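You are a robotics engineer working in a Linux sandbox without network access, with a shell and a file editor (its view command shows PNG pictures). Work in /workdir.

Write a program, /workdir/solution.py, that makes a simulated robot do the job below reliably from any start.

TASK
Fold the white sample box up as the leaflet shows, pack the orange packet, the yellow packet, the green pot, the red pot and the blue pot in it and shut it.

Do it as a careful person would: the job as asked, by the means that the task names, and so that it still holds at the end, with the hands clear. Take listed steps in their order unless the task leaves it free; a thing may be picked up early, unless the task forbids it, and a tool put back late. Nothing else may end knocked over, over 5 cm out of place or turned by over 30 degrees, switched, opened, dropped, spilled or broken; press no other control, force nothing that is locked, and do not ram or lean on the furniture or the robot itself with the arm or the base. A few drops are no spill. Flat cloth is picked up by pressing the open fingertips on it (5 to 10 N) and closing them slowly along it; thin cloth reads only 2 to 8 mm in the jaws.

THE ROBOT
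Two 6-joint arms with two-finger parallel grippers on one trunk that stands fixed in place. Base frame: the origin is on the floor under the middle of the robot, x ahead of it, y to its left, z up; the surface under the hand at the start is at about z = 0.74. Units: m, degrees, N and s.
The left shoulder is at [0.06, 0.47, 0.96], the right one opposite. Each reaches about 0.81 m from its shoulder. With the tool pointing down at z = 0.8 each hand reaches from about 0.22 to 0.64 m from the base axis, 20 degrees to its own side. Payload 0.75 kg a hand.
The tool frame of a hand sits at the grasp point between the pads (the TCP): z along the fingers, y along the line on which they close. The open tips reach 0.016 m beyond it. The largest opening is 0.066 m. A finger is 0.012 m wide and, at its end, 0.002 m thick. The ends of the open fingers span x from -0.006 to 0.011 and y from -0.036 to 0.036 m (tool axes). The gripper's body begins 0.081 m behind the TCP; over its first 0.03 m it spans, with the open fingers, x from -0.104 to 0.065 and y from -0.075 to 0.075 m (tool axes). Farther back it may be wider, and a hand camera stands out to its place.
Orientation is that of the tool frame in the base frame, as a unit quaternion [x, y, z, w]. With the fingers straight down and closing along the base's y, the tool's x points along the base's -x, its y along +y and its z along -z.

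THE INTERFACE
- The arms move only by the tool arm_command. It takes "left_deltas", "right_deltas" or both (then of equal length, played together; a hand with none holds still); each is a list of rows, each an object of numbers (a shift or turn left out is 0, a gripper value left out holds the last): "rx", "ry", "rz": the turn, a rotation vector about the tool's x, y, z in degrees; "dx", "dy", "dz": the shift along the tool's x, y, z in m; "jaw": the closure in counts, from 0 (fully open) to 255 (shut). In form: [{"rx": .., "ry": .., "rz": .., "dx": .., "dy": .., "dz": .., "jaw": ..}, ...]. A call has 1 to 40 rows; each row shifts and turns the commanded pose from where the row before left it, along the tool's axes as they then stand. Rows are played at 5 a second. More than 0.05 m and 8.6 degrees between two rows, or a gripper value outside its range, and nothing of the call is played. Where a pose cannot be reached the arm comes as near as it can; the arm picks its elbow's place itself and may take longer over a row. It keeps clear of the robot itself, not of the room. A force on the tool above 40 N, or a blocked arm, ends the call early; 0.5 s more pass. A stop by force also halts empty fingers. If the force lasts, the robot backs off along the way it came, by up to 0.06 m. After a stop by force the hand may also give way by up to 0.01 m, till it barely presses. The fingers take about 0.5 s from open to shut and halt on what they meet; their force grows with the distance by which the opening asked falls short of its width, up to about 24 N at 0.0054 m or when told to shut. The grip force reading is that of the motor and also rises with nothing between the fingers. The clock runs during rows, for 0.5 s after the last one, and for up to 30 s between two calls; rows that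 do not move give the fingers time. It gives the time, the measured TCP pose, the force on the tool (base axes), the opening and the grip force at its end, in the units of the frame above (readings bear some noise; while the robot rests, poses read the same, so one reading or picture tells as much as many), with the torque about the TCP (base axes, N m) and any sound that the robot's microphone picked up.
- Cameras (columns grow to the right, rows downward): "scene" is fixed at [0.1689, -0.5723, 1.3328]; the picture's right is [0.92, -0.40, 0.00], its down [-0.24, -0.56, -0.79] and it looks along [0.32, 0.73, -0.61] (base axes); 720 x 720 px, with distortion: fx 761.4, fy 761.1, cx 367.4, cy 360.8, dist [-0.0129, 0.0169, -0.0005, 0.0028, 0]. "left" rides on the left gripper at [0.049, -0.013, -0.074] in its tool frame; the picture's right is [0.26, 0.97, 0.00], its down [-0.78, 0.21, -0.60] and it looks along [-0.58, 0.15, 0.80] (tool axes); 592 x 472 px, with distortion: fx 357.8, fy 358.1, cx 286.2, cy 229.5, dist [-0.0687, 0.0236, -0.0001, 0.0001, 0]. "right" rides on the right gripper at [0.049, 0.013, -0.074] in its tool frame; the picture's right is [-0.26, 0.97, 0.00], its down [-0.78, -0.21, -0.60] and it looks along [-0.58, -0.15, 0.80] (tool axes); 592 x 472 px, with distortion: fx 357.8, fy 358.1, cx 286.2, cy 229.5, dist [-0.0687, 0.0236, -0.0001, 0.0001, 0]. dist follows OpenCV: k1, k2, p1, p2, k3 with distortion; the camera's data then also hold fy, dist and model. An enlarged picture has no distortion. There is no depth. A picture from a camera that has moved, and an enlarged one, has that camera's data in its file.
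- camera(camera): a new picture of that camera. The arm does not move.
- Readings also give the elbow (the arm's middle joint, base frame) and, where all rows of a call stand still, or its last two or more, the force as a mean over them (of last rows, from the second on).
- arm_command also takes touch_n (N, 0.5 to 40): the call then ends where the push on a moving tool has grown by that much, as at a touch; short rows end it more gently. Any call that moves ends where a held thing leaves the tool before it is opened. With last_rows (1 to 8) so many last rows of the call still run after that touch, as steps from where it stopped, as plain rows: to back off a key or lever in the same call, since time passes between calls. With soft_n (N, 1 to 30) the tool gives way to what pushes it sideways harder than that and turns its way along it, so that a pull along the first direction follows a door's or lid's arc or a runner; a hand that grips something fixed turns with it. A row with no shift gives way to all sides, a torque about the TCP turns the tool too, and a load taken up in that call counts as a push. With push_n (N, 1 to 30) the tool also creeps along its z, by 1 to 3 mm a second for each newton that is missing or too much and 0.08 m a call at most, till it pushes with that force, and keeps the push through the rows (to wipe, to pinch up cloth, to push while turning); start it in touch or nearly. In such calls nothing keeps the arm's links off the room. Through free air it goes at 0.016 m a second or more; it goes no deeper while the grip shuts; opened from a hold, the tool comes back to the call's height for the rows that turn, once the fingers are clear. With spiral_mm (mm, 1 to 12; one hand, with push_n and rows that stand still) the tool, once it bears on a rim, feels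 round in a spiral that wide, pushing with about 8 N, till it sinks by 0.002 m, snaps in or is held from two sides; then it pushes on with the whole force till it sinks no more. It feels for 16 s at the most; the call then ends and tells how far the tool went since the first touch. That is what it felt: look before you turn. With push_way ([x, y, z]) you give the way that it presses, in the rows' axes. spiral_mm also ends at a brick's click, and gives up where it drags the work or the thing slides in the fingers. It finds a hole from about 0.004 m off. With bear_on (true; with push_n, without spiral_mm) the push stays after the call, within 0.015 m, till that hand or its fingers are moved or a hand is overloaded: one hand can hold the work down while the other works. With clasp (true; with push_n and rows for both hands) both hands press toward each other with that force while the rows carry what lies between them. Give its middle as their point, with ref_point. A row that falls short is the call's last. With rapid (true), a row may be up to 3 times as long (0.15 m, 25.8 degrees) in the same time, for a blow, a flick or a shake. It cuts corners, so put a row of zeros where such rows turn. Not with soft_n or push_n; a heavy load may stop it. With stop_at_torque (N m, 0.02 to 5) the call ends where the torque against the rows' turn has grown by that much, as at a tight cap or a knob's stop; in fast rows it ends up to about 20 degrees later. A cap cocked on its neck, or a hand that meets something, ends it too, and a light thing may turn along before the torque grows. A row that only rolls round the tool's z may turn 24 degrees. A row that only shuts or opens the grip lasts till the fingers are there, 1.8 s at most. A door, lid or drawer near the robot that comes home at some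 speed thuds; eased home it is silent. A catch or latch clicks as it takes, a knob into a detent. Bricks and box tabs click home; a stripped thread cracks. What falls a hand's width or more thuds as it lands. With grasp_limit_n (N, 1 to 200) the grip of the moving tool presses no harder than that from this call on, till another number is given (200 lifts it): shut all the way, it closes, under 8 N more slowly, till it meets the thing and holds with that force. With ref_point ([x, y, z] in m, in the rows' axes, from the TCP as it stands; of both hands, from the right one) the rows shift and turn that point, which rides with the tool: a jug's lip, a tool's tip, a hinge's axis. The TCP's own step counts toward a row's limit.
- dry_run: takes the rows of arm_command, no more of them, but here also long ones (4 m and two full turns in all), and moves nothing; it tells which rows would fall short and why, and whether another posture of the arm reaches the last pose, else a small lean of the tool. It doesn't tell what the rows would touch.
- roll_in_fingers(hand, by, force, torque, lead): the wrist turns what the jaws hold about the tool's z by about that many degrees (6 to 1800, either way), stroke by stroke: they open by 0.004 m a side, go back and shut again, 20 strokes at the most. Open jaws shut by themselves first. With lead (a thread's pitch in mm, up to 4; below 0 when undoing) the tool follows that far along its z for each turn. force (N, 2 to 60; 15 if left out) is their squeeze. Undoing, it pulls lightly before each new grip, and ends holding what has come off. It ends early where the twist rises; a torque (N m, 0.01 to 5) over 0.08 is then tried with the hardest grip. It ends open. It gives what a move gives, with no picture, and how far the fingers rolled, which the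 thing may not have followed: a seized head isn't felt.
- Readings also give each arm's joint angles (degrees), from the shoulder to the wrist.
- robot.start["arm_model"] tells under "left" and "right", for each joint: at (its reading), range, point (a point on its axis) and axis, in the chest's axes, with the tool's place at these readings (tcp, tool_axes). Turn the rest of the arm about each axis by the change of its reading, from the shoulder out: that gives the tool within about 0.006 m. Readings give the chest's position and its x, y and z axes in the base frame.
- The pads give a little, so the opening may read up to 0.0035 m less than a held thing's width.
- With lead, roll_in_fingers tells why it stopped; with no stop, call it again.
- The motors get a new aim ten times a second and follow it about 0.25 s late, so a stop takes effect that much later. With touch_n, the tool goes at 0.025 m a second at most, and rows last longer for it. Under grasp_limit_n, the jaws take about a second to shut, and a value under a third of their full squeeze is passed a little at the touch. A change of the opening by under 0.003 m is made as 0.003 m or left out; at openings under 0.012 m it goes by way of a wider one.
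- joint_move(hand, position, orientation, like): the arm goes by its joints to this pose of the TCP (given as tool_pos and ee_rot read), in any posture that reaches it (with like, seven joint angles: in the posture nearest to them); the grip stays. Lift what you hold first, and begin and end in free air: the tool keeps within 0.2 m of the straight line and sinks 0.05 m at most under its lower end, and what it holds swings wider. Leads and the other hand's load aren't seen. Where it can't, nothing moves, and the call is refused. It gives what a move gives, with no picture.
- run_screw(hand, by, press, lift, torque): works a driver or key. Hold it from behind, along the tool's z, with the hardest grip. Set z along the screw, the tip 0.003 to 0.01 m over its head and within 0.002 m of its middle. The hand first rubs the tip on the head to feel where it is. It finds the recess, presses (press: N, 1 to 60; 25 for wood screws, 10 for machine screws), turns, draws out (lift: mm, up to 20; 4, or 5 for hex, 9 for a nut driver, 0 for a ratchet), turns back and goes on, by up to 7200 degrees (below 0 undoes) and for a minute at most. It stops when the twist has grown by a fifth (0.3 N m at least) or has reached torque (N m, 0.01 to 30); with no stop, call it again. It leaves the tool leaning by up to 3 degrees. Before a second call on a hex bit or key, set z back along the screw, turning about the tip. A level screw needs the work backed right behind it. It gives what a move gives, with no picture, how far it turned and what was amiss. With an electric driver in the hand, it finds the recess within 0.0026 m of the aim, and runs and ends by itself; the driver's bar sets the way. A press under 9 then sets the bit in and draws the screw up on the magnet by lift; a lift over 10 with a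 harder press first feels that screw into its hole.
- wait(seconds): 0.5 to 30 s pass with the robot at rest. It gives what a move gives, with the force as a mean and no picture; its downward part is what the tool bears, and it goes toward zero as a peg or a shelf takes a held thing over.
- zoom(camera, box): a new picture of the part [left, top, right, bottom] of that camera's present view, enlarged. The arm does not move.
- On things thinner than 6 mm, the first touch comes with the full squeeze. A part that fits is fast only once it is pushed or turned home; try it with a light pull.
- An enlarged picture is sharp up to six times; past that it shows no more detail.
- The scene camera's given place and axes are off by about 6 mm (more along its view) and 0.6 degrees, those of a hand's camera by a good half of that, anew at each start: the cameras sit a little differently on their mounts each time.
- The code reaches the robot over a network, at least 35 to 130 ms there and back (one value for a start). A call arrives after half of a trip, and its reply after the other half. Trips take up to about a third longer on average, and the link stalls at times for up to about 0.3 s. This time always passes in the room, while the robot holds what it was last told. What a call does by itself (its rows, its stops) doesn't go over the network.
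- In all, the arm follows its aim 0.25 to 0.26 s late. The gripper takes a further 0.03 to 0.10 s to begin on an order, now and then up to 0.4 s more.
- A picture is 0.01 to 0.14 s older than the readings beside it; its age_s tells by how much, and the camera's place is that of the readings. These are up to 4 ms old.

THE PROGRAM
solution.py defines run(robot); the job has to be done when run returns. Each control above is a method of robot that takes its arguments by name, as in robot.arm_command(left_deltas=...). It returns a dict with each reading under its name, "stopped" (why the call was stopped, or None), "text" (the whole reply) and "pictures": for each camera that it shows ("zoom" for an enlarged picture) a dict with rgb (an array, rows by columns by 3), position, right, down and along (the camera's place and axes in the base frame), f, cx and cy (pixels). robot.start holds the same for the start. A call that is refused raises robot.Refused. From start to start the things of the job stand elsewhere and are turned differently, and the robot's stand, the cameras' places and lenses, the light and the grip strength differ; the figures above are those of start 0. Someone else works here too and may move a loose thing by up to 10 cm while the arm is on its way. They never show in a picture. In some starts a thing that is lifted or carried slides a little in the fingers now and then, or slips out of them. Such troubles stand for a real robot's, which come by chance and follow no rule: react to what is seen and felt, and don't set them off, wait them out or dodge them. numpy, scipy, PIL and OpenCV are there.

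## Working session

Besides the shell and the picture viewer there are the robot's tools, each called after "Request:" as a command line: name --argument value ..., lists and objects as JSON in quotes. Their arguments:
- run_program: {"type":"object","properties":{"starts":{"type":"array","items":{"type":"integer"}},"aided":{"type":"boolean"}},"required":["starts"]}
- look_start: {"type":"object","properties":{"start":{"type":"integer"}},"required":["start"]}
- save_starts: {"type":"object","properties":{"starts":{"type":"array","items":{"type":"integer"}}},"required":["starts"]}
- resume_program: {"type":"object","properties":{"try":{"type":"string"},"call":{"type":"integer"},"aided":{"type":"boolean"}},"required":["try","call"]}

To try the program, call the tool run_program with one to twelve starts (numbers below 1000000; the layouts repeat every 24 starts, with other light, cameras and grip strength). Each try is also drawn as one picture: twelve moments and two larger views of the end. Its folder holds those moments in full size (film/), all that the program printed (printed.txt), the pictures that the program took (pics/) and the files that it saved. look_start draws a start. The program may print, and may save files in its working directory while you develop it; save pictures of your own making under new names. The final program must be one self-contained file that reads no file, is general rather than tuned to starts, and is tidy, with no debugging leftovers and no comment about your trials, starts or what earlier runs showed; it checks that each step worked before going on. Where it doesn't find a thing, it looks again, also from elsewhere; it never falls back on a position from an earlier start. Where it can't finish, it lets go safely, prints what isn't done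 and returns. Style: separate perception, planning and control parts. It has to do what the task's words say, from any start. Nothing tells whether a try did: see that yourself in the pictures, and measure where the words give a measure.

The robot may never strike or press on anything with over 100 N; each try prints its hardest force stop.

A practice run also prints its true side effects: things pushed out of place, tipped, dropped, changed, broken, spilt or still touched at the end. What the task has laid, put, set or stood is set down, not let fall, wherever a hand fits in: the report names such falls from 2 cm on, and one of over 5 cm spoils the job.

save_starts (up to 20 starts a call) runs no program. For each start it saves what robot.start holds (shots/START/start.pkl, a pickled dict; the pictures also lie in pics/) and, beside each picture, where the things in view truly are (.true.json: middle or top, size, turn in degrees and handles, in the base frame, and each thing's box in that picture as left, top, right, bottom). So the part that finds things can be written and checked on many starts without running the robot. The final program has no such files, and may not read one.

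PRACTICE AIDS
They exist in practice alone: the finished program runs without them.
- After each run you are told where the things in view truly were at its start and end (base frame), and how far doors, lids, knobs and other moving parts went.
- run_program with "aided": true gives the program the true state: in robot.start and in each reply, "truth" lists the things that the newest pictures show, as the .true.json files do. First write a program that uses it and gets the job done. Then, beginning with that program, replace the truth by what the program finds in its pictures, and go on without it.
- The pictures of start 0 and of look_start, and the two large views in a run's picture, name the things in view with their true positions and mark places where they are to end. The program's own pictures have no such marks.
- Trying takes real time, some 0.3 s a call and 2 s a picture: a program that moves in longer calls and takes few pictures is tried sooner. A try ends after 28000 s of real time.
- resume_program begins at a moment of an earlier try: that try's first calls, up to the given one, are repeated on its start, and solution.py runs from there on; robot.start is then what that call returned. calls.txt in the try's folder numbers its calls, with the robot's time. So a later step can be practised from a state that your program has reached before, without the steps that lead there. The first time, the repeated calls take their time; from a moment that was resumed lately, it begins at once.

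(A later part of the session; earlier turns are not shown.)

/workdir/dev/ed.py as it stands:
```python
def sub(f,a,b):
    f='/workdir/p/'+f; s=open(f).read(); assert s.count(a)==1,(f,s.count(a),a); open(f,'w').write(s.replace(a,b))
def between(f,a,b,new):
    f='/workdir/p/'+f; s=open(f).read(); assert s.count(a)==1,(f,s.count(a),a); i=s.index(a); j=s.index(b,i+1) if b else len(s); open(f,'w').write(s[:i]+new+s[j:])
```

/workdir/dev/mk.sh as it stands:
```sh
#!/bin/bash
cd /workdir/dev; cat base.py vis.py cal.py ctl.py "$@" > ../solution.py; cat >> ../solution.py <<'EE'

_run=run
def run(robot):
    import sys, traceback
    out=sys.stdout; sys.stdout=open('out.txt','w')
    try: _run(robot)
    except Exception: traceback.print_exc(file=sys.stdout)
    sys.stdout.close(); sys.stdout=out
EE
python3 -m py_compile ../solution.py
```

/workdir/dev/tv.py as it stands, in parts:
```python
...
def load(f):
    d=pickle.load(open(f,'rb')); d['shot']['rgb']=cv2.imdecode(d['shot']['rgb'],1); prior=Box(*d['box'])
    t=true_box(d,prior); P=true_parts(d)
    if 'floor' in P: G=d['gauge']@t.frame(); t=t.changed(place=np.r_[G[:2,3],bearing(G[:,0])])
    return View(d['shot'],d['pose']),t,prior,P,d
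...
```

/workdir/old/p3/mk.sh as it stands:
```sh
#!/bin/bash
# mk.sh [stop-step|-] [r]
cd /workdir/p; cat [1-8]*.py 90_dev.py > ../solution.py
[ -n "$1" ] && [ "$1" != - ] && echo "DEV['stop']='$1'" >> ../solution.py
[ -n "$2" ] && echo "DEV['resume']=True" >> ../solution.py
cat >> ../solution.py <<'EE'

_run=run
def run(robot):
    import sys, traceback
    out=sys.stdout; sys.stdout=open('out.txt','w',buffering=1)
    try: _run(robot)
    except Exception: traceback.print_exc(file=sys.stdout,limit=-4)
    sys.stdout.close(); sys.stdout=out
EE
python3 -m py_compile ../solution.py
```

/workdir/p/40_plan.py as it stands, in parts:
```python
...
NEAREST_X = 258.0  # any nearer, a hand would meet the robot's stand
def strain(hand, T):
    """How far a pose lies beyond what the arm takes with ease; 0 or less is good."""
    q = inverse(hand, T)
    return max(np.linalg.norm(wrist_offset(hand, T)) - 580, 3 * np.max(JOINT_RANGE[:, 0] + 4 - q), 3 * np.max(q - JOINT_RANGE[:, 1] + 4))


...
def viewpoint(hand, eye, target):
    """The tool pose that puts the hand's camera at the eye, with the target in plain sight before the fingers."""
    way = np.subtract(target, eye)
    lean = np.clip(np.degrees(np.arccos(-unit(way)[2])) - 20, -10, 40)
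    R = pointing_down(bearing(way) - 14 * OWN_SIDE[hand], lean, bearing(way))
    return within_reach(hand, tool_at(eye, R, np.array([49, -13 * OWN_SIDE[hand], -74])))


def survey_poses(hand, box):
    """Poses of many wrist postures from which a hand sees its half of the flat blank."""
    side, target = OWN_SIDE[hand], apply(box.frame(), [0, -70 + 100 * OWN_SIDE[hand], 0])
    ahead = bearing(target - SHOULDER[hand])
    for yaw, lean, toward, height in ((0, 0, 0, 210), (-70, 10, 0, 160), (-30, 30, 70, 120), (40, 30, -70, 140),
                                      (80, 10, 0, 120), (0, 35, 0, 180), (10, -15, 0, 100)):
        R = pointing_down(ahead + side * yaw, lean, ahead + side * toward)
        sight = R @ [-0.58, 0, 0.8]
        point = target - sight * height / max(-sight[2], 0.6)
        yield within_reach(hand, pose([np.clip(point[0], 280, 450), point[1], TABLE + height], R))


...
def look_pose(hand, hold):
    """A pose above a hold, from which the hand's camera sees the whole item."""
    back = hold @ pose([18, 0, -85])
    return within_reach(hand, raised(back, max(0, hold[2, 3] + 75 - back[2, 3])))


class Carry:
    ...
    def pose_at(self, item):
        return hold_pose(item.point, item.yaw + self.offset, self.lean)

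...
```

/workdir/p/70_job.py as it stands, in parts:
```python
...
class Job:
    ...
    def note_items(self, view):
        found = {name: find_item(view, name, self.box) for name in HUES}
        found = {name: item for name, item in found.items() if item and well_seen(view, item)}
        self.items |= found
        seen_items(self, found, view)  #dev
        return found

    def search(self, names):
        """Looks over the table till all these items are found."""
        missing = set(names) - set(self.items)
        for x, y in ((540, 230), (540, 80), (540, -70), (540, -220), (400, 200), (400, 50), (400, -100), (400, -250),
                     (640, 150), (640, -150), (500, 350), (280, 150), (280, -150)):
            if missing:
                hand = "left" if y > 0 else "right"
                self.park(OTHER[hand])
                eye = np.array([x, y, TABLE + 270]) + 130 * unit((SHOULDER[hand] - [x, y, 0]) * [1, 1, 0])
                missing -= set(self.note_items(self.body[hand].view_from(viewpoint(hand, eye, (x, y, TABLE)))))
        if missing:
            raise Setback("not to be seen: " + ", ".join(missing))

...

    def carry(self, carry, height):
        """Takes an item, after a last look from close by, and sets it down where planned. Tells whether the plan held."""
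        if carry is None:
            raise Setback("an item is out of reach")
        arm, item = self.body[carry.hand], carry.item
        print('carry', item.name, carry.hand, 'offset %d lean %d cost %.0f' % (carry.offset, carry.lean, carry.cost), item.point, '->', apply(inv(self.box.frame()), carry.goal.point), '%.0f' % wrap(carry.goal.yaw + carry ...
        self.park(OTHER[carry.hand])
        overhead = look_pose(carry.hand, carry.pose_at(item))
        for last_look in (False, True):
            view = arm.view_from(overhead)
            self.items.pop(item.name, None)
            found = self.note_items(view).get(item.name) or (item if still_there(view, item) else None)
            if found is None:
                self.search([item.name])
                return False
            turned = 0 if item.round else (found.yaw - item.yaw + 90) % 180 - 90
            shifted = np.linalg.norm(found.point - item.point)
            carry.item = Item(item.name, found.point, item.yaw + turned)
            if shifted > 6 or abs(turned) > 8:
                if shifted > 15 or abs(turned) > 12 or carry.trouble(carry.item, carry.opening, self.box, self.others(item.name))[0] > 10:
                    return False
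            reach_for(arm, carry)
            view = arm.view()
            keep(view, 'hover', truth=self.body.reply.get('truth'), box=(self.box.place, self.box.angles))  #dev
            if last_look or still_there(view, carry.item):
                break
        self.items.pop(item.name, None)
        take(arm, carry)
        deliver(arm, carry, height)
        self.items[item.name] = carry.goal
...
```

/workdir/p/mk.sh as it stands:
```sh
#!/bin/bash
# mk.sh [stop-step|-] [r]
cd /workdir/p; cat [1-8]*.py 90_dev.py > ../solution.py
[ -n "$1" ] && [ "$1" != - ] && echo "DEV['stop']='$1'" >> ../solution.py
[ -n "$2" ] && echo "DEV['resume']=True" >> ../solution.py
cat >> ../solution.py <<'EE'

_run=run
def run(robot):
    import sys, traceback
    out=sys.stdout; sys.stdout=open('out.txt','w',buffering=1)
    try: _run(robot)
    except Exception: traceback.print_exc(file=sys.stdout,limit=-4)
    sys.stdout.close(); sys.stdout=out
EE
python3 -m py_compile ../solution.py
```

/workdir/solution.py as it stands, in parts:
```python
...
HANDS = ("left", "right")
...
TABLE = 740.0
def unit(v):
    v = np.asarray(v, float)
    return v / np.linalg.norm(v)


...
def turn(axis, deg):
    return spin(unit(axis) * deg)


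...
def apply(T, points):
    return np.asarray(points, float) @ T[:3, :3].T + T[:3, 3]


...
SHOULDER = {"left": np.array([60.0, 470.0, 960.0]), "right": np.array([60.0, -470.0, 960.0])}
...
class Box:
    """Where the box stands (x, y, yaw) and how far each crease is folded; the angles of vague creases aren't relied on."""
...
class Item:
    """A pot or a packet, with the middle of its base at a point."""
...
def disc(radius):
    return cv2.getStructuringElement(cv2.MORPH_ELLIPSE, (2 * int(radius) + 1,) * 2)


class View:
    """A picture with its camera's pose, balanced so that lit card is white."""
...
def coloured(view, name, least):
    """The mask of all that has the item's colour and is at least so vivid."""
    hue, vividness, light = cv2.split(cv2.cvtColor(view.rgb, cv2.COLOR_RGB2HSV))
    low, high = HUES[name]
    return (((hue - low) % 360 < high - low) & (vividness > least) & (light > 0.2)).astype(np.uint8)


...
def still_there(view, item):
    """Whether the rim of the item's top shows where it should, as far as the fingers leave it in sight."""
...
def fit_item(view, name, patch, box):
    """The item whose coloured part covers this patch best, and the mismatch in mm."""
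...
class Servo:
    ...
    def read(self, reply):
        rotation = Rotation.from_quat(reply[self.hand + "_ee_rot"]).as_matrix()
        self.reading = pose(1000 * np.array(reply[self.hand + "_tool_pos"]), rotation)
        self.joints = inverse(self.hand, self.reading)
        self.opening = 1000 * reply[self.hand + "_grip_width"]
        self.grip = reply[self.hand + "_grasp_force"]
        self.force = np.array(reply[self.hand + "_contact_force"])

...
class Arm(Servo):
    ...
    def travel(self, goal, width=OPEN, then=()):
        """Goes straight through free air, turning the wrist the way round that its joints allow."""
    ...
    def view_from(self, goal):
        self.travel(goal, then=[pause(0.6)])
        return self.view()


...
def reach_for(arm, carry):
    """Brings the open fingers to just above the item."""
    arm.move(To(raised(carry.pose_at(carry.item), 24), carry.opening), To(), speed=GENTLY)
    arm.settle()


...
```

View /workdir/runs/095_start59/s017_items.jpg

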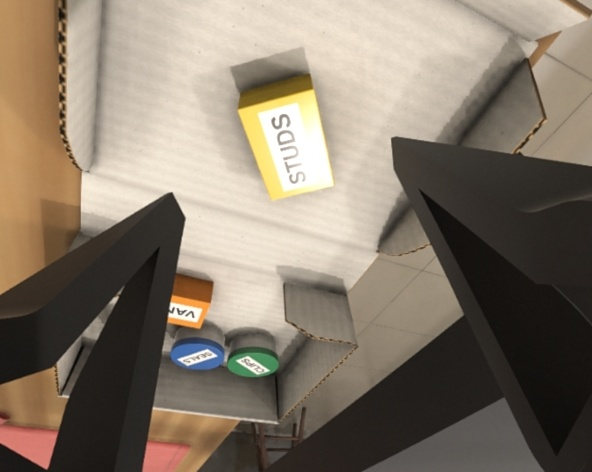

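```bash
cd /workdir/p; cat 35_see2.py; grep -A14 -m1 "carry yellow packet right offset 0 lean 6" ../runs/095_start59/out.txt | cut -c1-200; sed -n '/^class View/,/^class Fit/p' 30_see.py | head -70
```

```text
# ---------------------------------------------------------------------- finding the goods

FAN = np.array([(cos(a), sin(a)) for a in range(0, 360, 15)])


def coloured(view, name, least):
    """The mask of all that has the item's colour and is at least so vivid."""
    hue, vividness, light = cv2.split(cv2.cvtColor(view.rgb, cv2.COLOR_RGB2HSV))
    low, high = HUES[name]
    return (((hue - low) % 360 < high - low) & (vividness > least) & (light > 0.2)).astype(np.uint8)


def coloured_patches(view, name):
    """The outline of each patch in the item's colour, taken at several degrees of vividness."""
    for least in (0.3, 0.42, 0.53, 0.6):
        mask = cv2.morphologyEx(coloured(view, name, least), cv2.MORPH_CLOSE, disc(1))
        for contour in cv2.findContours(mask, cv2.RETR_EXTERNAL, cv2.CHAIN_APPROX_NONE)[0]:
            if len(contour) > 50:
                yield contour[:, 0].astype(float)


def still_there(view, item):
    """Whether the rim of the item's top shows where it should, as far as the fingers leave it in sight."""
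    pixels = view.project(item.point + 0.9 * (item.outline() - item.point) + ITEM_HEIGHT * Z)
    slack = 3.5 * view.lens[0, 0] / np.linalg.norm(view.pose[:3, 3] - item.point)
    in_sight = sample(view.clear, pixels) > 0.99
    shown = sample(cv2.dilate(coloured(view, item.name, VIVID[item.name]), disc(slack)).astype(np.float32), pixels) > 0.5
    print('   still', in_sight.mean().round(2), shown[in_sight].mean().round(2))  #dev
    return in_sight.mean() > 0.2 and shown[in_sight].mean() > 0.8


def fit_item(view, name, patch, box):
    """The item whose coloured part covers this patch best, and the mismatch in mm."""
    middle = view.ground([patch.mean(0)], TABLE + ITEM_HEIGHT - 5)[0]
    base = box.resting(middle)[2]
    scale = np.linalg.norm(middle - view.pose[:3, 3]) / view.lens[0, 0]
    extents = (patch @ FAN.T).max(0) + 0.5
    if not 35 < (extents + np.roll(extents, len(FAN) // 2)).max() * scale < 100:
        return None, np.inf

    def misses(x):
        return ((view.project(Item(name, [x[0], x[1], base], x[2]).coloured_corners()) @ FAN.T).max(0) - extents) * scale

    yaws = [0] if name.endswith("pot") else range(0, 180, 15)
    x = min(([*middle[:2], yaw] for yaw in yaws), key=lambda x: misses(x).std())
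    best = least_squares(misses, x, max_nfev=12)
    return Item(name, [*best.x[:2], base], best.x[2]), np.sqrt(np.mean(best.fun**2))


def find_item(view, name, box):
    """The item, if the view shows it whole within the arms' reach."""
    fits = [fit_item(view, name, patch, box) for patch in coloured_patches(view, name)]
    fits = [(item, miss) for item, miss in fits if miss < 1.8 and min(np.linalg.norm(item.point - s) for s in SHOULDER.values()) < 820]
    return min(fits, key=lambda fit: fit[1])[0] if fits else None


def well_seen(view, item):
    """Whether the item is seen from near and steeply enough for its place to be trusted."""
    sight = view.pose[:3, 3] - item.point
    return np.linalg.norm(sight) < 450 and unit(sight)[2] > 0.5


# ------------------------------------------------------------------- calibrating the arms

ERROR_DOUBTS = np.r_[0.5, 0.5, 0.5, 2, 2, 2, [3] * 3, [0.35] * 3, [3] * 3]


def true_pose(hand, joints, errors):
    """Where the tool truly is. The errors are joint offsets, a twist of the camera's mount and a shift of the shoulder."""
    return pose(errors[12:]) @ forward(hand, joints + errors[:6])


def true_camera(hand, joints, mount, errors):
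    return true_pose(hand, joints, errors) @ mount @ twist(errors[6:12])


class Sighting:
    """The pose of a hand's camera relative to the box, beside what the robot read at that moment."""

    def __init__(self, hand, joints, mount, view, box):
        self.hand, self.joints, self.mount = hand, joints, mount
        self.fit = Fit([view], box, [0.01] * 3, (50, 10), {}, (24, 16, 10, 6, 3, 2))
        self.relative = inv(self.fit.box.frame()) @ self.fit.poses[0]
        self.weights = np.linalg.inv(np.linalg.cholesky(self.fit.covariance[:6, :6] / 10 + np.diag([0.3] * 3 + [0.06] * 3)**2))

    def misses(self, place, errors):
        return self.weights @ twist_of(inv(on_table(place) @ self.relative) @ true_camera(self.hand, self.joints, self.mount, errors))


def calibrate(sightings, place):
    """The errors of both arms and the box's place that explain the sightings, and how badly they still fit."""

    def state(x):
        return dict(zip(HANDS, x[3:].reshape(2, -1) * ERROR_DOUBTS)), place + x[:3] * [100, 100, 20]

    def misses(x):
        errors, moved = state(x)
        return np.concatenate([x] + [s.misses(moved, errors[s.hand]) for s in sightings])

    best = least_squares(misses, np.zeros(3 + 2 * len(ERROR_DOUBTS)))
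    return *state(best.x), np.sqrt(np.mean(best.fun**2))


carry yellow packet right offset 0 lean 6 cost 9 [ 348.6  -107.42  743.  ] -> [-34. -35.   3.] 0
  items 017 b [346. 120.] err [-0.5  3.9]
   still 1.0 0.38
  items 018 
  items 019 
  items 020 
  items 021 
  items 022 g [296. 112.] err [ 0.7 -1.9] | r [405. 115.] err [ 1.  -1.1]
  items 023 o [383.  50.] err [ 0.8 -0.7] -0 | r [405. 115.] err [ 1.  -0.3]
  items 024 y [ 349. -104.] err [ 0.3 -0.5] 0 | r [405. 118.] err [0.9 2.6]
LOOK 025 l m789 223 0.95  [350.  93.   0.] err [-0.3 -0.4  0.1] WT=90(80) IW=90(99)
  items 026 o [383.  50.] err [ 0.5 -1. ] -1 | y [ 349. -107.] err [-0.1 -3.8] 0 | g [295. 112.] err [-0.4 -1.7] | r [405. 115.] err [ 0.5 -0.5] | b [346. 115.] err [ 0.  -0.9]
carry yellow packet right offset 0 lean 6 cost 9 [ 348.68 -106.9   743.  ] -> [-34. -35.   3.] 0
  items 027 b [345. 119.] err [-0.9  3.4]
   still 1.0 0.38
class View:
    """A picture with its camera's pose, balanced so that lit card is white."""

    def __init__(self, shot, where):
        self.shot, self.pose = shot, where
        self.lens = np.array([[shot["f"], 0, shot["cx"]], [0, shot.get("fy", shot["f"]), shot["cy"]], [0, 0, 1.0]])
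        self.distortion = np.array(shot.get("dist", np.zeros(5)), float)
        rgb = cv2.GaussianBlur(shot["rgb"].astype(np.float32), (0, 0), 0.7)
        pale = rgb[rgb.min(2) > 0.7 * rgb.max(2)]
        pale = pale if len(pale) else rgb.reshape(-1, 3)
        self.rgb = rgb / np.median(pale[pale.sum(1) >= np.percentile(pale.sum(1), 75)], axis=0)
        low, high = self.rgb.min(2), self.rgb.max(2) + 1e-3
        self.card = (low - 0.55 * high) / 0.45
        self.white = np.clip((low / high - 0.62) / 0.2, 0, 1)
        robot = cv2.morphologyEx(((high < 0.36) & (low > 0.68 * high) | (high < 0.2)).astype(np.uint8), cv2.MORPH_OPEN, disc(3))
        self.clear = 1 - cv2.dilate(robot, disc(4)).astype(np.float32)

    def project(self, points, where=None):
        local = apply(inv(self.pose if where is None else where), points)
        x, y = (local[..., k] / np.maximum(local[..., 2], 1.0) for k in (0, 1))
        k1, k2, p1, p2, k3 = self.distortion
        r2 = np.minimum(x * x + y * y, 2)
        radial = 1 + r2 * (k1 + r2 * (k2 + r2 * k3))
        x, y = x * radial + 2 * p1 * x * y + p2 * (r2 + 2 * x * x), y * radial + p1 * (r2 + 2 * y * y) + 2 * p2 * x * y
        return np.stack([x, y], -1) * self.lens.diagonal()[:2] + self.lens[:2, 2]

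    def ground(self, pixels, height):
        """The points at this height that the pixels show."""
        flat = cv2.undistortPoints(np.array(pixels, float).reshape(-1, 1, 2), self.lens, self.distortion)[:, 0]
        rays = np.c_[flat, np.ones(len(flat))] @ self.pose[:3, :3].T
        return self.pose[:3, 3] + rays * (height - self.pose[2, 3]) / np.minimum(rays[:, 2:], -1e-3)


# ------------------------------------------------------------------------ finding the box

def make_rims():
    """Rim points of all panels, their normals, their panels' numbers, and which lie on a cut edge."""
    rims = [panel.rim() for panel in PANELS.values()]
    points, normals = np.concatenate(rims).transpose(1, 0, 2)
    cut = np.all([panel.distance(points + normals) > 0 for panel in PANELS.values()], axis=0)
    return points, normals, np.repeat(np.arange(len(rims)), [len(rim) for rim in rims]), cut


RIM_POINTS, RIM_NORMALS, RIM_PANEL, RIM_CUT = make_rims()


class Edges:
    """Points where, seen from the eye, white card should border on the table or on a brown cut."""

    def __init__(self, box, eye):
        sight = np.array([apply(inv(box.frame(name)), eye) for name in PANELS])[RIM_PANEL] - RIM_POINTS - CARD / 2 * Z
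        sight /= np.linalg.norm(sight, axis=1, keepdims=True)
        face = np.outer(np.sign(sight[:, 2]), Z)
        cut = RIM_CUT * (sight * RIM_NORMALS).sum(1)
        along = np.cross(Z, RIM_NORMALS)
        sideways = np.cross(sight, along)
        sideways *= np.sign((sideways * (RIM_NORMALS - face * (cut > 0)[:, None])).sum(1, keepdims=True))
        sideways /= np.linalg.norm(sideways, axis=1, keepdims=True) + 1e-9
        near = [RIM_POINTS + CARD / 2 * (Z + np.where(RIM_CUT[:, None], face, sideways)), sideways, along]
        behind = [RIM_POINTS + CARD / 2 * (Z - face), -sideways, along]
        band = cut > 0.35
        self.local = np.concatenate([near, np.array(behind)[:, band]], axis=1)
        self.panel = np.r_[RIM_PANEL, RIM_PANEL[band]]
        points, sideways, _ = self.on(box)
        own = np.arange(len(PANELS))[:, None] == self.panel
        inside, *outside = (box.depths(eye, points + shift * sideways) for shift in (-1.5, 2, 4.5))
        white = np.isfinite(inside).any(0) & (np.where(own, np.inf, inside).min(0) > 0.995)
        outside = np.where(own, np.inf, outside).min((0, 1))
        on_table = np.isinf(outside) & (np.arange(len(points)) < len(band))
        known = np.array([box.vague.isdisjoint(lineage(name)) for name in PANELS])[self.panel]
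```

```bash
cd /workdir; cat > dev/glare.py <<'E'
exec(open('/workdir/solution.py').read())
d=pickle.load(open('/workdir/runs/095_start59/v017_items.pkl','rb')); d['shot']['rgb']=cv2.imdecode(d['shot']['rgb'],1)
v=View(d['shot'],d['pose']); box=Box(*d['box'])
h,s,l=cv2.split(cv2.cvtColor(v.rgb,cv2.COLOR_RGB2HSV))
for p in ((252,120),(268,170),(280,194),(310,188),(325,170),(316,130),(305,100),(280,88),(350,150),(275,65)):
    print(p,d['shot']['rgb'][p[1],p[0]],'h %.0f s %.2f l %.2f'%(h[p[1],p[0]],s[p[1],p[0]],l[p[1],p[0]]))
for least in (0.12,0.18,0.24,0.3,0.42):
    mask=cv2.morphologyEx(coloured(v,'yellow packet',least),cv2.MORPH_CLOSE,disc(1))
    for c in cv2.findContours(mask,cv2.RETR_EXTERNAL,cv2.CHAIN_APPROX_NONE)[0]:
        if len(c)>50:
            it,m=fit_item(v,'yellow packet',c[:,0].astype(float),box); print(least,len(c),it and it.point,m)
E
python3 dev/glare.py; ls dev; grep -h "still" runs/09[1-4]*/out.txt | awk '{print $3}' | sort -n | uniq -c | head -20
```

```text
(252, 120) [255 230 113] h 55 s 0.49 l 1.10
(268, 170) [255 233 128] h 56 s 0.42 l 1.10
(280, 194) [255 233 127] h 56 s 0.42 l 1.10
(310, 188) [255 255 196] h 81 s 0.16 l 1.16
(325, 170) [255 255 255] h 216 s 0.13 l 1.26
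(316, 130) [255 255 253] h 214 s 0.12 l 1.25
(305, 100) [255 242 147] h 61 s 0.34 l 1.10
(280, 88) [110  88  31] h 47 s 0.67 l 0.47
(350, 150) [222 209 189] h 46 s 0.02 l 0.95
(275, 65) [135 125 109] h 44 s 0.07 l 0.58
0.12 577 [ 348.9  -103.54  743.  ] 0.42803038492467343
0.18 478 [ 351.58 -103.19  743.  ] 2.840025614254806
0.24 409 [ 352.56 -103.13  743.  ] 3.922650545696884
0.3 374 [ 353.32 -103.12  743.  ] 4.772497034477999
0.42 336 [ 354.8  -103.05  743.  ] 6.058797804766343
base.py
cal.py
ctl.py
e1.py
e10.py
e11.py
e12.py
e13.py
e2.py
e3.py
e4.py
e5.py
e6.py
e7.py
e8.py
e9.py
ed.py
fit16.pkl
glare.py
layouts.pkl
lg.py
mk.sh
mkx.sh
mosaic.npy
pl.py
pp.py
pr.py
reach.py
sheet.py
sm.sh
t1.py
t2.py
t3.py
t4.py
t5.py
t6.py
t7.py
tk.sh
tv.py
util.py
vis.py
x1.py
      4 0.0
      1 0.56
      1 0.62
      2 0.94
    215 1.0
```

```bash
cd /workdir/p; python3 - <<'E'
exec(open('/workdir/dev/ed.py').read())
s=open('/workdir/p/70_job.py').read()
a=s.index("        overhead = look_pose(carry.hand, carry.pose_at(item))")
b=s.index("            reach_for(arm, carry)")
s=s[:a]+'''        for last_look in (False, True):
            found = self.look_closely(arm, item, look_pose(carry.hand, carry.pose_at(item)))
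            if found is None:
                self.search([item.name])
                return False
            turned = 0 if item.round else (found.yaw - item.yaw + 90) % 180 - 90
            if np.linalg.norm(found.point - item.point) > 8 or abs(turned) > 8:
                return False
            carry.item = Item(item.name, found.point, item.yaw + turned)
'''+s[b:]
s=s.replace('''    def carry(self, carry, height):''','''    def look_closely(self, arm, item, overhead):
        """Finds the item from the overhead pose or, as glare may hide its colour, from aside. The hand ends overhead."""
        self.items.pop(item.name, None)
        for goal in (overhead, *(view_of(arm.hand, item.point, swing) for swing in (0, 50, -50))):
            view = arm.view_from(goal)
            found = self.note_items(view).get(item.name) or (item if still_there(view, item) else None)
            if found:
                if goal is not overhead:
                    arm.travel(overhead)
                return found
        return None

    def carry(self, carry, height):''')
s=s.replace('''                eye = np.array([x, y, TABLE + 270]) + 130 * unit((SHOULDER[hand] - [x, y, 0]) * [1, 1, 0])
                missing -= set(self.note_items(self.body[hand].view_from(viewpoint(hand, eye, (x, y, TABLE)))))
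''','''                missing -= set(self.note_items(self.body[hand].view_from(view_of(hand, np.array([x, y, TABLE])))))
''')
open('/workdir/p/70_job.py','w').write(s)
sub('40_plan.py','''def survey_poses(hand, box):''','''def view_of(hand, point, swing=0):
    """A pose that shows a point on the table, from the side of the hand's shoulder or swung round from there."""
    return viewpoint(hand, point + 270 * Z + 130 * turn(Z, swing) @ unit((SHOULDER[hand] - point) * [1, 1, 0]), point)


def survey_poses(hand, box):''')
E
./mk.sh - r; cd /workdir; cat > dev/vo.py <<'E'
exec(open('/workdir/solution.py').read())
for hand in HANDS:
  for p in ((290,110),(290,40),(350,-110),(320,-40),(400,235),(640,0),(640,300),(500,-200),(600,-250)):
    row=[]
    for sw in (0,50,-50):
        T=view_of(hand,np.array([*p,740.]),sw); row.append('%4.0f,%4.0f,%4.0f body x %3.0f str %3.0f'%(*T[:3,3],apply(T,[0,0,-90])[0],strain(hand,T)))
    print(hand[0],p,' | '.join(row))
E
python3 dev/vo.py
```

```text
l (290, 110)  252, 171, 941 body x 247 str -172 |  219, 120, 941 body x 210 str -157 |  312, 179, 941 body x 315 str -157
l (290, 40)  257, 104, 941 body x 252 str -145 |  219,  56, 941 body x 211 str -110 |  318, 107, 941 body x 321 str -109
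l (350, -110)  318, -45, 941 body x 314 str   5 |  268, -58, 941 body x 259 str   5 |  359, -13, 941 body x 362 str   5
l (320, -40)  288,  25, 941 body x 284 str -67 |  250, -23, 941 body x 241 str -32 |  349,  26, 941 body x 352 str -31
l (400, 235)  341, 277, 941 body x 334 str -167 |  330, 217, 941 body x 322 str -159 |  394, 307, 941 body x 393 str -159
l (640, 0)  508, 108, 941 body x 501 str   5 |  474,  81, 941 body x 465 str   5 |  526, 146, 941 body x 526 str   5
l (640, 300)  571, 321, 941 body x 562 str -37 |  579, 261, 941 body x 572 str  -2 |  612, 366, 941 body x 608 str  -1
l (500, -200)  377, -11, 941 body x 372 str   5 |  340, -24, 941 body x 331 str   5 |  403,  17, 941 body x 405 str   5
l (600, -250)  406,   9, 941 body x 401 str   5 |  376,  -2, 941 body x 367 str   5 |  426,  35, 941 body x 428 str   5
r (290, 110)  264,  43, 941 body x 261 str -18 |  319,  35, 941 body x 323 str   5 |  219,  75, 941 body x 210 str   5
r (290, 40)  261, -26, 941 body x 257 str -79 |  322, -25, 941 body x 326 str -43 |  221,  20, 941 body x 212 str -44
r (350, -110)  305,-167, 941 body x 300 str -167 |  365,-181, 941 body x 366 str -132 |  278,-112, 941 body x 269 str -133
r (320, -40)  283,-102, 941 body x 279 str -132 |  344,-108, 941 body x 347 str -96 |  249, -52, 941 body x 240 str -97
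r (400, 235)  311,  49, 941 body x 307 str   5 |  341,  23, 941 body x 345 str   5 |  272,  57, 941 body x 263 str   5
r (640, 0)  508,-108, 941 body x 501 str   5 |  526,-146, 941 body x 526 str   5 |  474, -81, 941 body x 465 str   5
r (640, 300)  407, -10, 941 body x 402 str   5 |  424, -34, 941 body x 426 str   5 |  379,   0, 941 body x 370 str   5
r (500, -200)  439,-238, 941 body x 431 str -119 |  490,-272, 941 body x 489 str -83 |  431,-178, 941 body x 423 str -84
r (600, -250)  533,-278, 941 body x 525 str -57 |  579,-319, 941 body x 576 str -21 |  536,-217, 941 body x 528 str -22
```

```bash
cd /workdir/p; python3 - <<'E'
exec(open('/workdir/dev/ed.py').read())
sub('40_plan.py','''    return viewpoint(hand, point + 270 * Z + 130 * turn(Z, swing) @ unit((SHOULDER[hand] - point) * [1, 1, 0]), point)
''','''    eye = point + 270 * Z + 130 * turn(Z, swing) @ unit((SHOULDER[hand] - point) * [1, 1, 0])
    return viewpoint(hand, [max(eye[0], NEAREST_X - 15), *eye[1:]], point)
''')
E
./mk.sh - r; cd /workdir; python3 dev/vo.py | head -12; ls runs/095_start59/m7*; grep -n -m3 -B3 "carry yellow packet right offset 0 lean 6" runs/095_start59/out.txt | cut -c1-100 | head -4
```

```text
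l (290, 110)  266, 169, 940 body x 263 str -164 |  279, 115, 929 body x 293 str -107 |  312, 179, 941 body x 315 str -157
l (290, 40)  265, 103, 940 body x 262 str -137 |  277,  48, 929 body x 289 str -53 |  318, 107, 941 body x 321 str -109
l (350, -110)  318, -45, 941 body x 314 str   5 |  277, -49, 938 body x 273 str   5 |  359, -13, 941 body x 362 str   5
l (320, -40)  288,  25, 941 body x 284 str -67 |  287, -27, 933 body x 291 str   0 |  349,  26, 941 body x 352 str -31
l (400, 235)  341, 277, 941 body x 334 str -167 |  330, 217, 941 body x 322 str -159 |  394, 307, 941 body x 393 str -159
l (640, 0)  508, 108, 941 body x 501 str   5 |  474,  81, 941 body x 465 str   5 |  526, 146, 941 body x 526 str   5
l (640, 300)  571, 321, 941 body x 562 str -37 |  579, 261, 941 body x 572 str  -2 |  612, 366, 941 body x 608 str  -1
l (500, -200)  377, -11, 941 body x 372 str   5 |  340, -24, 941 body x 331 str   5 |  403,  17, 941 body x 405 str   5
l (600, -250)  406,   9, 941 body x 401 str   5 |  376,  -2, 941 body x 367 str   5 |  426,  35, 941 body x 428 str   5
r (290, 110)  265,  43, 941 body x 261 str -18 |  319,  35, 941 body x 323 str   5 |  250,  34, 930 body x 258 str   5
r (290, 40)  265, -26, 941 body x 262 str -76 |  322, -25, 941 body x 326 str -43 |  273,  23, 930 body x 283 str   5
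r (350, -110)  305,-167, 941 body x 300 str -167 |  365,-181, 941 body x 366 str -132 |  296,-112, 937 body x 293 str -119
runs/095_start59/m722.draw_near.pkl
runs/095_start59/m742.draw_near.pkl
runs/095_start59/m765.draw_near.pkl
runs/095_start59/m789.draw_near.pkl
25-  . set      r tip [ 5.3  0.9 10.3] miss [ 1.  0. -1.] F [ 3. -4.  2.] w36.8 g5 WN=92 FL=69 WF=92
26-LOOK 015 l m765 224 0.95  [350.  92.   0.] err [-0.4 -0.7  0.2] WT=90(80) IW=90(99)
27-  items 016 o [383.  49.] err [ 0.6 -1.5] -1 | y [ 349. -107.] err [-0.2 -4.3] 0 | g [295. 112.] 
28:carry yellow packet right offset 0 lean 6 cost 9 [ 348.6  -107.42  743.  ] -> [-34. -35.   3.] 0
```

```bash
cd /workdir/runs; head -3 095_start59/calls.txt | cut -c1-150; wc -l 095_start59/calls.txt; sed -n '763,767p' 095_start59/calls.txt | cut -c1-120; grep -n "DONE pack" 094_start69/out.txt
```

```text
1 2.4 s arm_command
2 4.0 s arm_command
3 7.8 s arm_command
1513 095_start59/calls.txt
763 1561.9 s arm_command
764 1562.7 s joint_move
765 1565.9 s arm_command
766 1569.7 s arm_command
767 1569.8 s camera
270:== DONE pack call 834 t 0 real 1635
```

Request:
resume_program --try "094_start59" --call 699 --aided true

```text
start 59: the program ran to its end; ended at 1793 s after 149 calls; force stops 0; side effects: none; picture: runs/096_start59/film.png
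truly, at the start (base frame, m): white sample box middle [0.409, 0.186, 0.741], turned 147.0 degrees; white sample box inside top [0.408, 0.184, 0.743], turned 147.0 degrees; green pot middle [0.633, 0.3, 0.75], turned -56.0 degrees; red pot middle [0.65, 0.208, 0.75], turned -102.0 degrees; blue pot middle [0.621, 0.125, 0.75], turned 23.0 degrees; white sample box front wall middle [0.466, 0.275, 0.741], turned to -0.0 degrees (shut 90.0, open 0.0); white sample box wall top middle [0.481, 0.298, 0.741], turned to -0.0 degrees (shut 90.0, open 0.0); white sample box inner wall middle [0.496, 0.32, 0.741], turned to -0.0 degrees (shut 90.0, open 0.0); white sample box right front ear middle [0.362, 0.344, 0.741], turned to -0.0 degrees (shut 90.0, open 0.0); ink pad middle [0.36, -0.898, 0.828], turned -180.0 degrees; rubber stamp middle [0.24, -0.868, 0.859], turned -175.0 degrees; white sample box right side middle [0.303, 0.254, 0.741], turned to 0.0 degrees (shut 90.0, open 0.0); white sample box left front ear middle [0.573, 0.208, 0.741], turned to -0.0 degrees (shut 90.0, open 0.0); white sample box left side middle [0.515, 0.118, 0.741], turned to 0.0 degrees (shut 90.0, open 0.0); upright grey clip middle [0.475, -0.418, 0.753], turned -90.0 degrees; white sample box back wall middle [0.352, 0.097, 0.741], turned to -0.0 degrees (shut 90.0, open 0.0)
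truly, at the end (base frame, m): white sample box inside top [0.353, 0.084, 0.743], turned -179.0 degrees; upright grey clip middle [0.475, -0.382, 0.753], turned -90.0 degrees; upright grey clip middle [0.475, -0.346, 0.753], turned -90.0 degrees; upright grey clip middle [0.475, -0.418, 0.753], turned -90.0 degrees; upright grey clip middle [0.475, -0.31, 0.753], turned -90.0 degrees; white sample box wall top middle [0.352, 0.165, 0.789], turned to 92.0 degrees (shut 90.0, open 0.0); white sample box front wall middle [0.351, 0.168, 0.766], turned to 89.4 degrees (shut 90.0, open 0.0); white sample box inner wall middle [0.352, 0.161, 0.766], turned to 87.2 degrees (shut 90.0, open 0.0); white sample box lid flap middle [0.352, 0.156, 0.763], turned to 84.7 degrees (shut 90.0, open 0.0); small red t-shirt middle [0.526, 0.605, 0.742], its own corners (two of the hem, then the upper outer ends) [[0.294, 0.439, 0.742], [0.294, 0.772, 0.742], [0.641, 0.858, 0.743], [0.641, 0.353, 0.743]], the middle of its top edge [0.729, 0.605, 0.742], 100% lying open; white sample box lid middle [0.353, 0.079, 0.786], turned to 94.9 degrees (shut 90.0, open 0.0); white sample box right side middle [0.251, 0.084, 0.766], turned to 89.7 degrees (shut 90.0, open 0.0); white sample box right lid wing middle [0.257, 0.08, 0.768], turned to 92.1 degrees (shut 90.0, open 0.0); medium sample strip middle [0.667, -0.382, 0.765], turned -90.0 degrees; short sample strip middle [0.662, -0.346, 0.762], turned -90.0 degrees; long sample strip middle [0.675, -0.418, 0.768], turned -90.0 degrees
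truly, parts that move: white sample box front wall turns from 90 (shut) to 0 (open) degrees: -0 at the start, -0 to 89.9 on the way, 89.4 at the end; white sample box wall top turns from 90 (shut) to 0 (open) degrees: -0 at the start, -0 to 92 on the way, 92 at the end; white sample box inner wall turns from 90 (shut) to 0 (open) degrees: -0 at the start, -0 to 98.6 on the way, 87.2 at the end; white sample box right front ear turns from 90 (shut) to 0 (open) degrees: -0 at the start, -0 to 89.6 on the way, 89.6 at the end; white sample box right side turns from 90 (shut) to 0 (open) degrees: 0 at the start, 0 to 89.7 on the way, 89.7 at the end; white sample box left front ear turns from 90 (shut) to 0 (open) degrees: -0 at the start, -0 to 89.6 on the way, 89.6 at the end; white sample box left side turns from 90 (shut) to 0 (open) degrees: 0 at the start, 0 to 89.7 on the way, 89.7 at the end; white sample box back wall turns from 90 (shut) to 0 (open) degrees: -0 at the start, -0 to 90.5 on the way, 87.5 at the end
```

```bash
cd /workdir/p; grep -E "carry|SETBACK|v[0-9]+ +r|home" ../runs/096_start59/out.txt | cut -c1-130; cat final.sh; cat mk.sh; ls; cat 20_box.py; sed -n '/^class Edges/,$p' 30_see.py | tail -n +30
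```

```text
carry orange packet right offset -12 lean 42 cost 23 [568.72   0.81 740.  ] -> [   0. -200.    3.] 126
carry orange packet left offset 180 lean 24 cost 7 [ 352.82 -113.53  743.  ] -> [ 34. -35.   3.] 0
carry yellow packet right offset 12 lean 54 cost 61 [641.93 -23.01 740.  ] -> [  -0. -200.    3.] -47
carry yellow packet right offset 0 lean 6 cost 9 [ 346.95 -110.83  743.  ] -> [-34. -35.   3.] 0
  . v66      r tip [ -0.8 -24.8  55. ] miss [ 1. -2.  3.] F [-2. -4.  3.] w49.8 g0 WT=92 LID=93 FL=87 FW=89 IW=87 BW=87 ENB=89 EFB
  . home     r tip [ -0.7 -24.4  52. ] miss [ 1. -1. -4.] F [ 1.  2. 22.] w49.8 g0 LID=95 BW=88 ENB=89 EFB=89 WN=92 WF=92 FL=85 WT
#!/bin/bash
cd /workdir/p; cat [1-8]*.py | grep -v '#dev$' | python3 -c "
import sys,re
s=sys.stdin.read()
s=re.sub(r'\n{4,}','\n\n\n',s).rstrip()+'\n'
open('/workdir/solution.py','w').write(s)"
python3 -m py_compile ../solution.py; python3 -m pyflakes ../solution.py 2>/dev/null
#!/bin/bash
# mk.sh [stop-step|-] [r]
cd /workdir/p; cat [1-8]*.py 90_dev.py > ../solution.py
[ -n "$1" ] && [ "$1" != - ] && echo "DEV['stop']='$1'" >> ../solution.py
[ -n "$2" ] && echo "DEV['resume']=True" >> ../solution.py
cat >> ../solution.py <<'EE'

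_run=run
def run(robot):
    import sys, traceback
    out=sys.stdout; sys.stdout=open('out.txt','w',buffering=1)
    try: _run(robot)
    except Exception: traceback.print_exc(file=sys.stdout,limit=-4)
    sys.stdout.close(); sys.stdout=out
EE
python3 -m py_compile ../solution.py
10_geom.py
20_box.py
25_items.py
30_see.py
35_see2.py
40_plan.py
50_ctl.py
60_skills.py
70_job.py
90_dev.py
final.sh
mk.sh
# ------------------------------------------------------------------------------- the box
# Box axes: u across (to the far side), v toward the front wall, origin under the floor's middle.

CARD = 3.0


class Panel:
    """A convex panel of the flat blank, hinged on its parent at a point; outward leads to its free edge."""

    def __init__(self, parent, hinge, outward, depth, outline):
        self.parent, self.depth = parent, depth
        self.outward = np.array([*outward, 0.0])
        self.hinge = np.array([*hinge, CARD / 2])
        self.corners = np.array([(u, v, 0.0) for u, v in outline])
        self.sides = np.roll(self.corners, -1, 0) - self.corners
        self.normals = np.array([unit(np.cross(side, Z)) for side in self.sides])

    def distance(self, points):
        """About how far points lie outside the outline; below 0 inside."""
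        return (points @ self.normals.T - (self.corners * self.normals).sum(1)).max(-1)

    def rim(self, step=4.0):
        """Points round the outline, each with its outward normal."""
        return np.array([(corner + share * side, normal)
                         for corner, side, normal in zip(self.corners, self.sides, self.normals)
                         for length in [np.linalg.norm(side)] if length > 6
                         for share in np.linspace(2, length - 2, int(length / step)) / length])


def make_panels():
    """The blank, with every outline counter-clockwise."""

    def mirrored(outline):
        return [(-u, v) for u, v in reversed(outline)]

    panels = {name: Panel(parent, (0, v), (0, np.sign(v)), depth, half + mirrored(half)) for name, parent, v, depth, half in (
        ("floor", None, 0, 0, [(101.5, -81.5), (101.5, 81.5)]),
        ("front wall", "floor", 81.5, 48.1, [(103, 81.5), (102.8, 129.6)]),
        ("wall top", "front wall", 129.6, 53.8, [(99.3, 129.6), (99.1, 136.4)]),
        ("inner wall", "wall top", 136.4, 47, [(99.1, 136.4), (96.3, 183.4)]),
        ("back wall", "floor", -81.5, 48, [(101.9, -129.5), (101.9, -81.5)]),
        ("lid", "back wall", -129.5, 153, [(97.8, -282.5), (97.8, -129.5)]),
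        ("flap", "lid", -282.5, 40.1, [(80.9, -322.6), (92.9, -282.5)]),
    )}
    wing = [(97.2, -276.9), (137.4, -260.8), (137.4, -180.1), (129.2, -163.7), (121.1, -151.4), (113.1, -142.7),
            (105.2, -137.6), (97.2, -135.8)]
    for name, m in (("far", 1), ("near", -1)):
        for part, parent, hinge, outward, depth, outline in (
            ("side", "floor", (101.5, 0), (1, 0), 48.5, [(101.5, -80), (150, -80), (150, 80), (101.5, 80)]),
            ("front ear", name + " side", (126.5, 78.2), (0, 1), 60.8, [(105, 78.2), (148.1, 78.2), (148.2, 118.6), (138, 139), (105, 139)]),
            ("back ear", name + " side", (126.5, -78.2), (0, -1), 55.8, [(105, -134), (138, -134), (148.2, -113.6), (148.1, -78.2), (105, -78.2)]),
            ("wing", "lid", (97.2, -220), (1, 0), 40.2, wing),
            ("tab", "inner wall", (56, 183.4), (0, 1), 3, [(38.5, 183.4), (74, 183.4), (72, 186.4), (40.5, 186.4)]),
        ):
            panels[f"{name} {part}"] = Panel(parent, (m * hinge[0], hinge[1]), (m * outward[0], outward[1]), depth,
                                             outline if m > 0 else mirrored(outline))
    return panels


PANELS = make_panels()
CREASES = [name for name in PANELS if name != "floor" and not name.endswith("tab")]
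FRONT, BACK = CHAINS = ("front wall", "wall top", "inner wall"), ("back wall", "lid")
LOCKED = {name: 89.5 for name in CREASES if name in FRONT or name.endswith(("side", "front ear"))}
SPRUNG, SHUT = {"back wall": 55, "lid": 57}, {"back wall": 89, "lid": 93, "flap": 86}


def lineage(name):
    """A panel and those by which it hangs on the floor."""
    return [name] + lineage(PANELS[name].parent) if name else []


class Box:
    """Where the box stands (x, y, yaw) and how far each crease is folded; the angles of vague creases aren't relied on."""

    def __init__(self, place, angles=None, vague=()):
        self.place, self.vague = np.array(place, float), set(vague)
        self.angles = dict.fromkeys(CREASES, 0.0) | (angles or {})
        self.frames = {"floor": on_table(self.place)}

    def changed(self, angles=None, place=None):
        return Box(self.place if place is None else place, self.angles | (angles or {}), self.vague - set(angles or ()))

    def frame(self, name="floor"):
        """Takes flat-blank coordinates on that panel to the base frame."""
        if name not in self.frames:
            panel = PANELS[name]
            axis = [panel.outward[1], -panel.outward[0], 0]
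            self.frames[name] = self.frame(panel.parent) @ about(panel.hinge, axis, self.angles.get(name, 0.0))
        return self.frames[name]

    def crease(self, name):
        """Frame on the underside of a panel's crease, fixed to its parent: x outward, y along, z up."""
        panel = PANELS[name]
        axes = np.column_stack([panel.outward, np.cross(Z, panel.outward), Z])
        return self.frame(panel.parent) @ pose(panel.hinge * [1, 1, 0], axes)

    def resting(self, point):
        """The point below or above this one where a thing rests: on the table, the floor or the lid."""
        for name in ("floor", "back wall", "lid"):
            local = apply(inv(self.frame(name)), point)
            if self.frame(name)[2, 2] > 0.9 and PANELS[name].distance(local) < 0:
                return apply(self.frame(name), [*local[:2], CARD])
        return np.array([*point[:2], TABLE])

    def distance(self, points, names=PANELS):
        """About how far points are from these panels."""
        local = {name: apply(inv(self.frame(name)), points) for name in names}
        return np.min([np.hypot(np.maximum(PANELS[name].distance(p), 0), p[:, 2] - CARD / 2) for name, p in local.items()], axis=0) - CARD / 2

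    def depths(self, eye, points):
        """For each panel, where the rays from the eye meet it (1 is at the points; inf if they miss)."""
        depths = []
        for name, panel in PANELS.items():
            back = inv(self.frame(name))
            start = apply(back, eye)
            way = apply(back, points) - start
            depth = (CARD / 2 - start[2]) / (way[:, 2] + 1e-9)
            depths.append(np.where((depth > 0) & (panel.distance(start + depth[:, None] * way) < 0.3), depth, np.inf))
        return np.array(depths)


        frames = np.array([box.frame(name) for name in PANELS])[self.panel]
        points, sideways, along = np.einsum("nij,knj->kni", frames[:, :3, :3], self.local)
        return points + frames[:, :3, 3], sideways, along

    def shown(self, view, box, where=None):
        """The pixels of the points, and the picture's directions across the edges, out of the white."""
        points, sideways, along = self.on(box)
        pixels = view.project(points, where)
        ways = (view.project(points + along, where) - pixels)[:, ::-1] * [1, -1]
        ways *= np.sign(((view.project(points + sideways, where) - pixels) * ways).sum(1, keepdims=True))
        return pixels, ways / (np.linalg.norm(ways, axis=1, keepdims=True) + 1e-9)


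def nearest_edges(view, pixels, ways, reach):
    """Where the white really ends, within reach of each pixel: which are found, which could be, and the offsets."""
    steps = np.arange(-reach - 2, reach + 2.01, 0.5)
    lines = pixels[:, None] + steps[:, None] * ways[:, None]
    level = sum(sample(view.card, lines + k * ways[:, None, ::-1] * [1, -1]) for k in (-1.5, 0, 1.5)) / 3
    clear = sample(view.clear, lines) > 0.99
    drop, usable = level[:, :-4] - level[:, 4:], clear[:, :-4] & clear[:, 4:] & (level[:, :-4] > 0.2)
    peak = np.zeros_like(usable)
    peak[:, 1:-1] = (drop[:, 1:-1] >= np.maximum(drop[:, 2:], drop[:, :-2])) & usable[:, 2:] & usable[:, :-2]
    merit = peak * np.minimum(drop / (np.abs(level[:, :-4]) + 0.15), 0.5) * (1 - 0.5 * np.abs(steps[2:-2]) / (reach + 1))
    k, i = np.clip(merit.argmax(1), 1, merit.shape[1] - 2), np.arange(len(pixels))
    fine = 0.25 * (drop[i, k + 1] - drop[i, k - 1]) / (2 * drop[i, k] - drop[i, k + 1] - drop[i, k - 1] + 1e-6)
    return merit[i, k] > 0.12, clear[:, len(steps) // 2], steps[2:-2][k] + np.clip(fine, -0.5, 0.5)


def best_place(views, box, reach, swing, step):
    """The box shifted by up to reach and turned by up to swing to where its outline suits the views best."""
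    shifts = np.arange(-reach, reach + 0.1, step)
    shifts = np.array([(x, y, 0) for x in shifts for y in shifts if np.hypot(x, y) <= reach + step / 2])
    yaws = np.linspace(-swing, swing, 2 * round(2 * swing / step) + 1)
    scores = np.zeros((len(yaws), len(shifts)))
    for view in views:
        edges = Edges(box, view.pose[:3, 3])
        some = np.flatnonzero(edges.on_table)[::3]
        slack = max(2, round(0.7 * step * view.lens[0, 0] / np.linalg.norm(view.pose[:3, 3] - box.frame()[:3, 3])))
        shrunk = cv2.erode(view.white, disc(slack))
        for k, yaw in enumerate(yaws):
            turned = box.changed(place=box.place + [0, 0, yaw])
            ways = edges.shown(view, turned)[1][some]
            pixels = view.project(edges.on(turned)[0][some] + shifts[:, None])
            inside, outside = pixels - (slack + 1) * ways, pixels + slack * ways
            contrast = np.maximum(sample(view.white, inside) - sample(shrunk, outside), 0)
            scores[k] += ((contrast - 0.45) * sample(view.clear, inside) * sample(view.clear, outside)).sum(1)
    k, n = np.unravel_index((scores - 3 * (shifts**2).sum(1) / reach**2).argmax(), scores.shape)
    return box.changed(place=box.place + shifts[n] + [0, 0, yaws[k]])


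def evidence(views, box, reach=2.5):
    """How strongly the edges in the views speak for this state of the box."""
    total = 0.0
    for view in views:
        edges = Edges(box, view.pose[:3, 3])
        pixels, ways = edges.shown(view, box)
        found, visible, offsets = nearest_edges(view, pixels, ways, reach)
        goes_on = np.min([sample(view.white, pixels + (offsets + k)[:, None] * ways) for k in (3, 7)], axis=0) * edges.on_table
        merit = np.where(edges.on_table, 1 - 1.3 * goes_on, 0.6) - 0.5 * (offsets / reach)**2
        total += np.where(found, merit, -np.where(edges.on_table, 1.0, 0.5))[visible].sum()
    return total


def best_angles(views, box, spans):
    """The box with these creases at the angles, within their spans, that suit the views best; and those left in doubt."""
    chains, doubtful = {}, set()
    for name in spans:
        chains.setdefault(next((c for c in CHAINS if name in c), name), []).append(name)
    for names in chains.values():
        step = 2.5 * len(names)
        options = np.array(list(itertools.product(*(np.arange(spans[name][0], spans[name][1] + 0.1, step) for name in names))))
        scores = np.array([evidence(views, box.changed(dict(zip(names, angles))), step) for angles in options])
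        best = options[scores.argmax()]
        apart = np.abs(np.cumsum(options - best, axis=1)).max(1)
        if np.any(scores > scores.max() - np.clip(apart - 8 - step, 0, 10)):
            doubtful.update(names)
        box = box.changed(dict(zip(names, best)))
    return box, doubtful


class Fit:
    """The box and the cameras' poses, moved onto the edges in the views as far as the doubt in each allows."""

    def __init__(self, views, box, place_doubt, camera_doubt, angle_doubts, reaches):
        doubts = np.r_[np.tile(np.repeat(camera_doubt, 3), len(views)), place_doubt, list(angle_doubts.values())]

        def state(x):
            cameras, place, changes = np.split(x * doubts, [6 * len(views), 6 * len(views) + 3])
            angles = {name: box.angles[name] + change for name, change in zip(angle_doubts, changes)}
            return box.changed(angles, box.place + place), [v.pose @ twist(c) for v, c in zip(views, cameras.reshape(-1, 6))]

        def misses(x):
            moved, poses = state(x)
            projected = np.concatenate([v.project(e.on(moved)[0], where) for v, e, where in zip(views, edges, poses)])
            return ((projected - pixels) * ways).sum(1) - offsets

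        x = np.zeros(len(doubts))
        for reach in reaches:
            moved, poses = state(x)
            edges = [Edges(moved, where[:3, 3]) for where in poses]
            shown = [e.shown(v, moved, where) for v, e, where in zip(views, edges, poses)]
            pixels, ways = map(np.concatenate, zip(*shown))
            found, visible, offsets = map(np.concatenate, zip(*(nearest_edges(v, *s, reach) for v, s in zip(views, shown))))
            miss = -offsets
            J = np.column_stack([(misses(x + 1e-3 * e) - miss) / 1e-3 for e in np.eye(len(x))])
            for _ in range(4):
                weights = found / (1 + (miss / max(0.6, reach / 4))**2) / 3
                information = J.T @ (weights[:, None] * J) + np.eye(len(x))
                step = -np.linalg.solve(information, J.T @ (weights * miss) + x)
                x, miss = x + step, miss + J @ step
        self.box, self.poses = state(x)
        self.covariance = np.linalg.inv(information) * np.outer(doubts, doubts)
        self.spread = dict(zip(angle_doubts, np.sqrt(self.covariance.diagonal()[6 * len(views) + 3:])))
        self.panel, self.visible = np.concatenate([e.panel for e in edges]), visible
        self.good = found & (np.abs(miss) < 1.5)
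        self.on_table = np.concatenate([e.on_table for e in edges])
        self.debug = pixels  #dev

    def share(self, among):
        return (self.good & among).sum() / max(1, (self.visible & among).sum())

    def shows_box(self):
        return self.good.sum() >= 60 and self.share(self.on_table) > 0.68

    def shows(self, crease):
        """Whether the angle of that crease rests on enough edges."""
        among = np.isin(self.panel, [k for k, name in enumerate(PANELS) if crease in lineage(name)])
        return (self.good & among).sum() >= 12 and self.share(among) > 0.5 and self.spread[crease] < 3.5


def track(views, box, spans, reach=24, swing=6, step=4):
    """Follows the box into new views from the hands; spans tells which creases may have changed, and how far.

    Gives the fit and the creases among those that the views leave in doubt.
    """
    box = best_place(views, Box(box.place, box.angles, box.vague | set(spans)), reach, swing, step)
    box = Fit(views, box, (6, 6, 2), (0.7, 0.15), {}, (2 * step, 6, 3)).box
    box, doubtful = best_angles(views, box, spans)
    folded = [name for name in CREASES if abs(box.angles[name]) > 4 or PANELS[name].parent in spans]
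    doubts = {name: 1.5 for name in folded if name not in box.vague} | dict.fromkeys(spans, 5)
    fit = Fit(views, box, (4, 4, 1.5), (0.7, 0.15), doubts, (5, 3, 2))
    return fit, doubtful | {name for name in spans if not fit.shows(name)}
```

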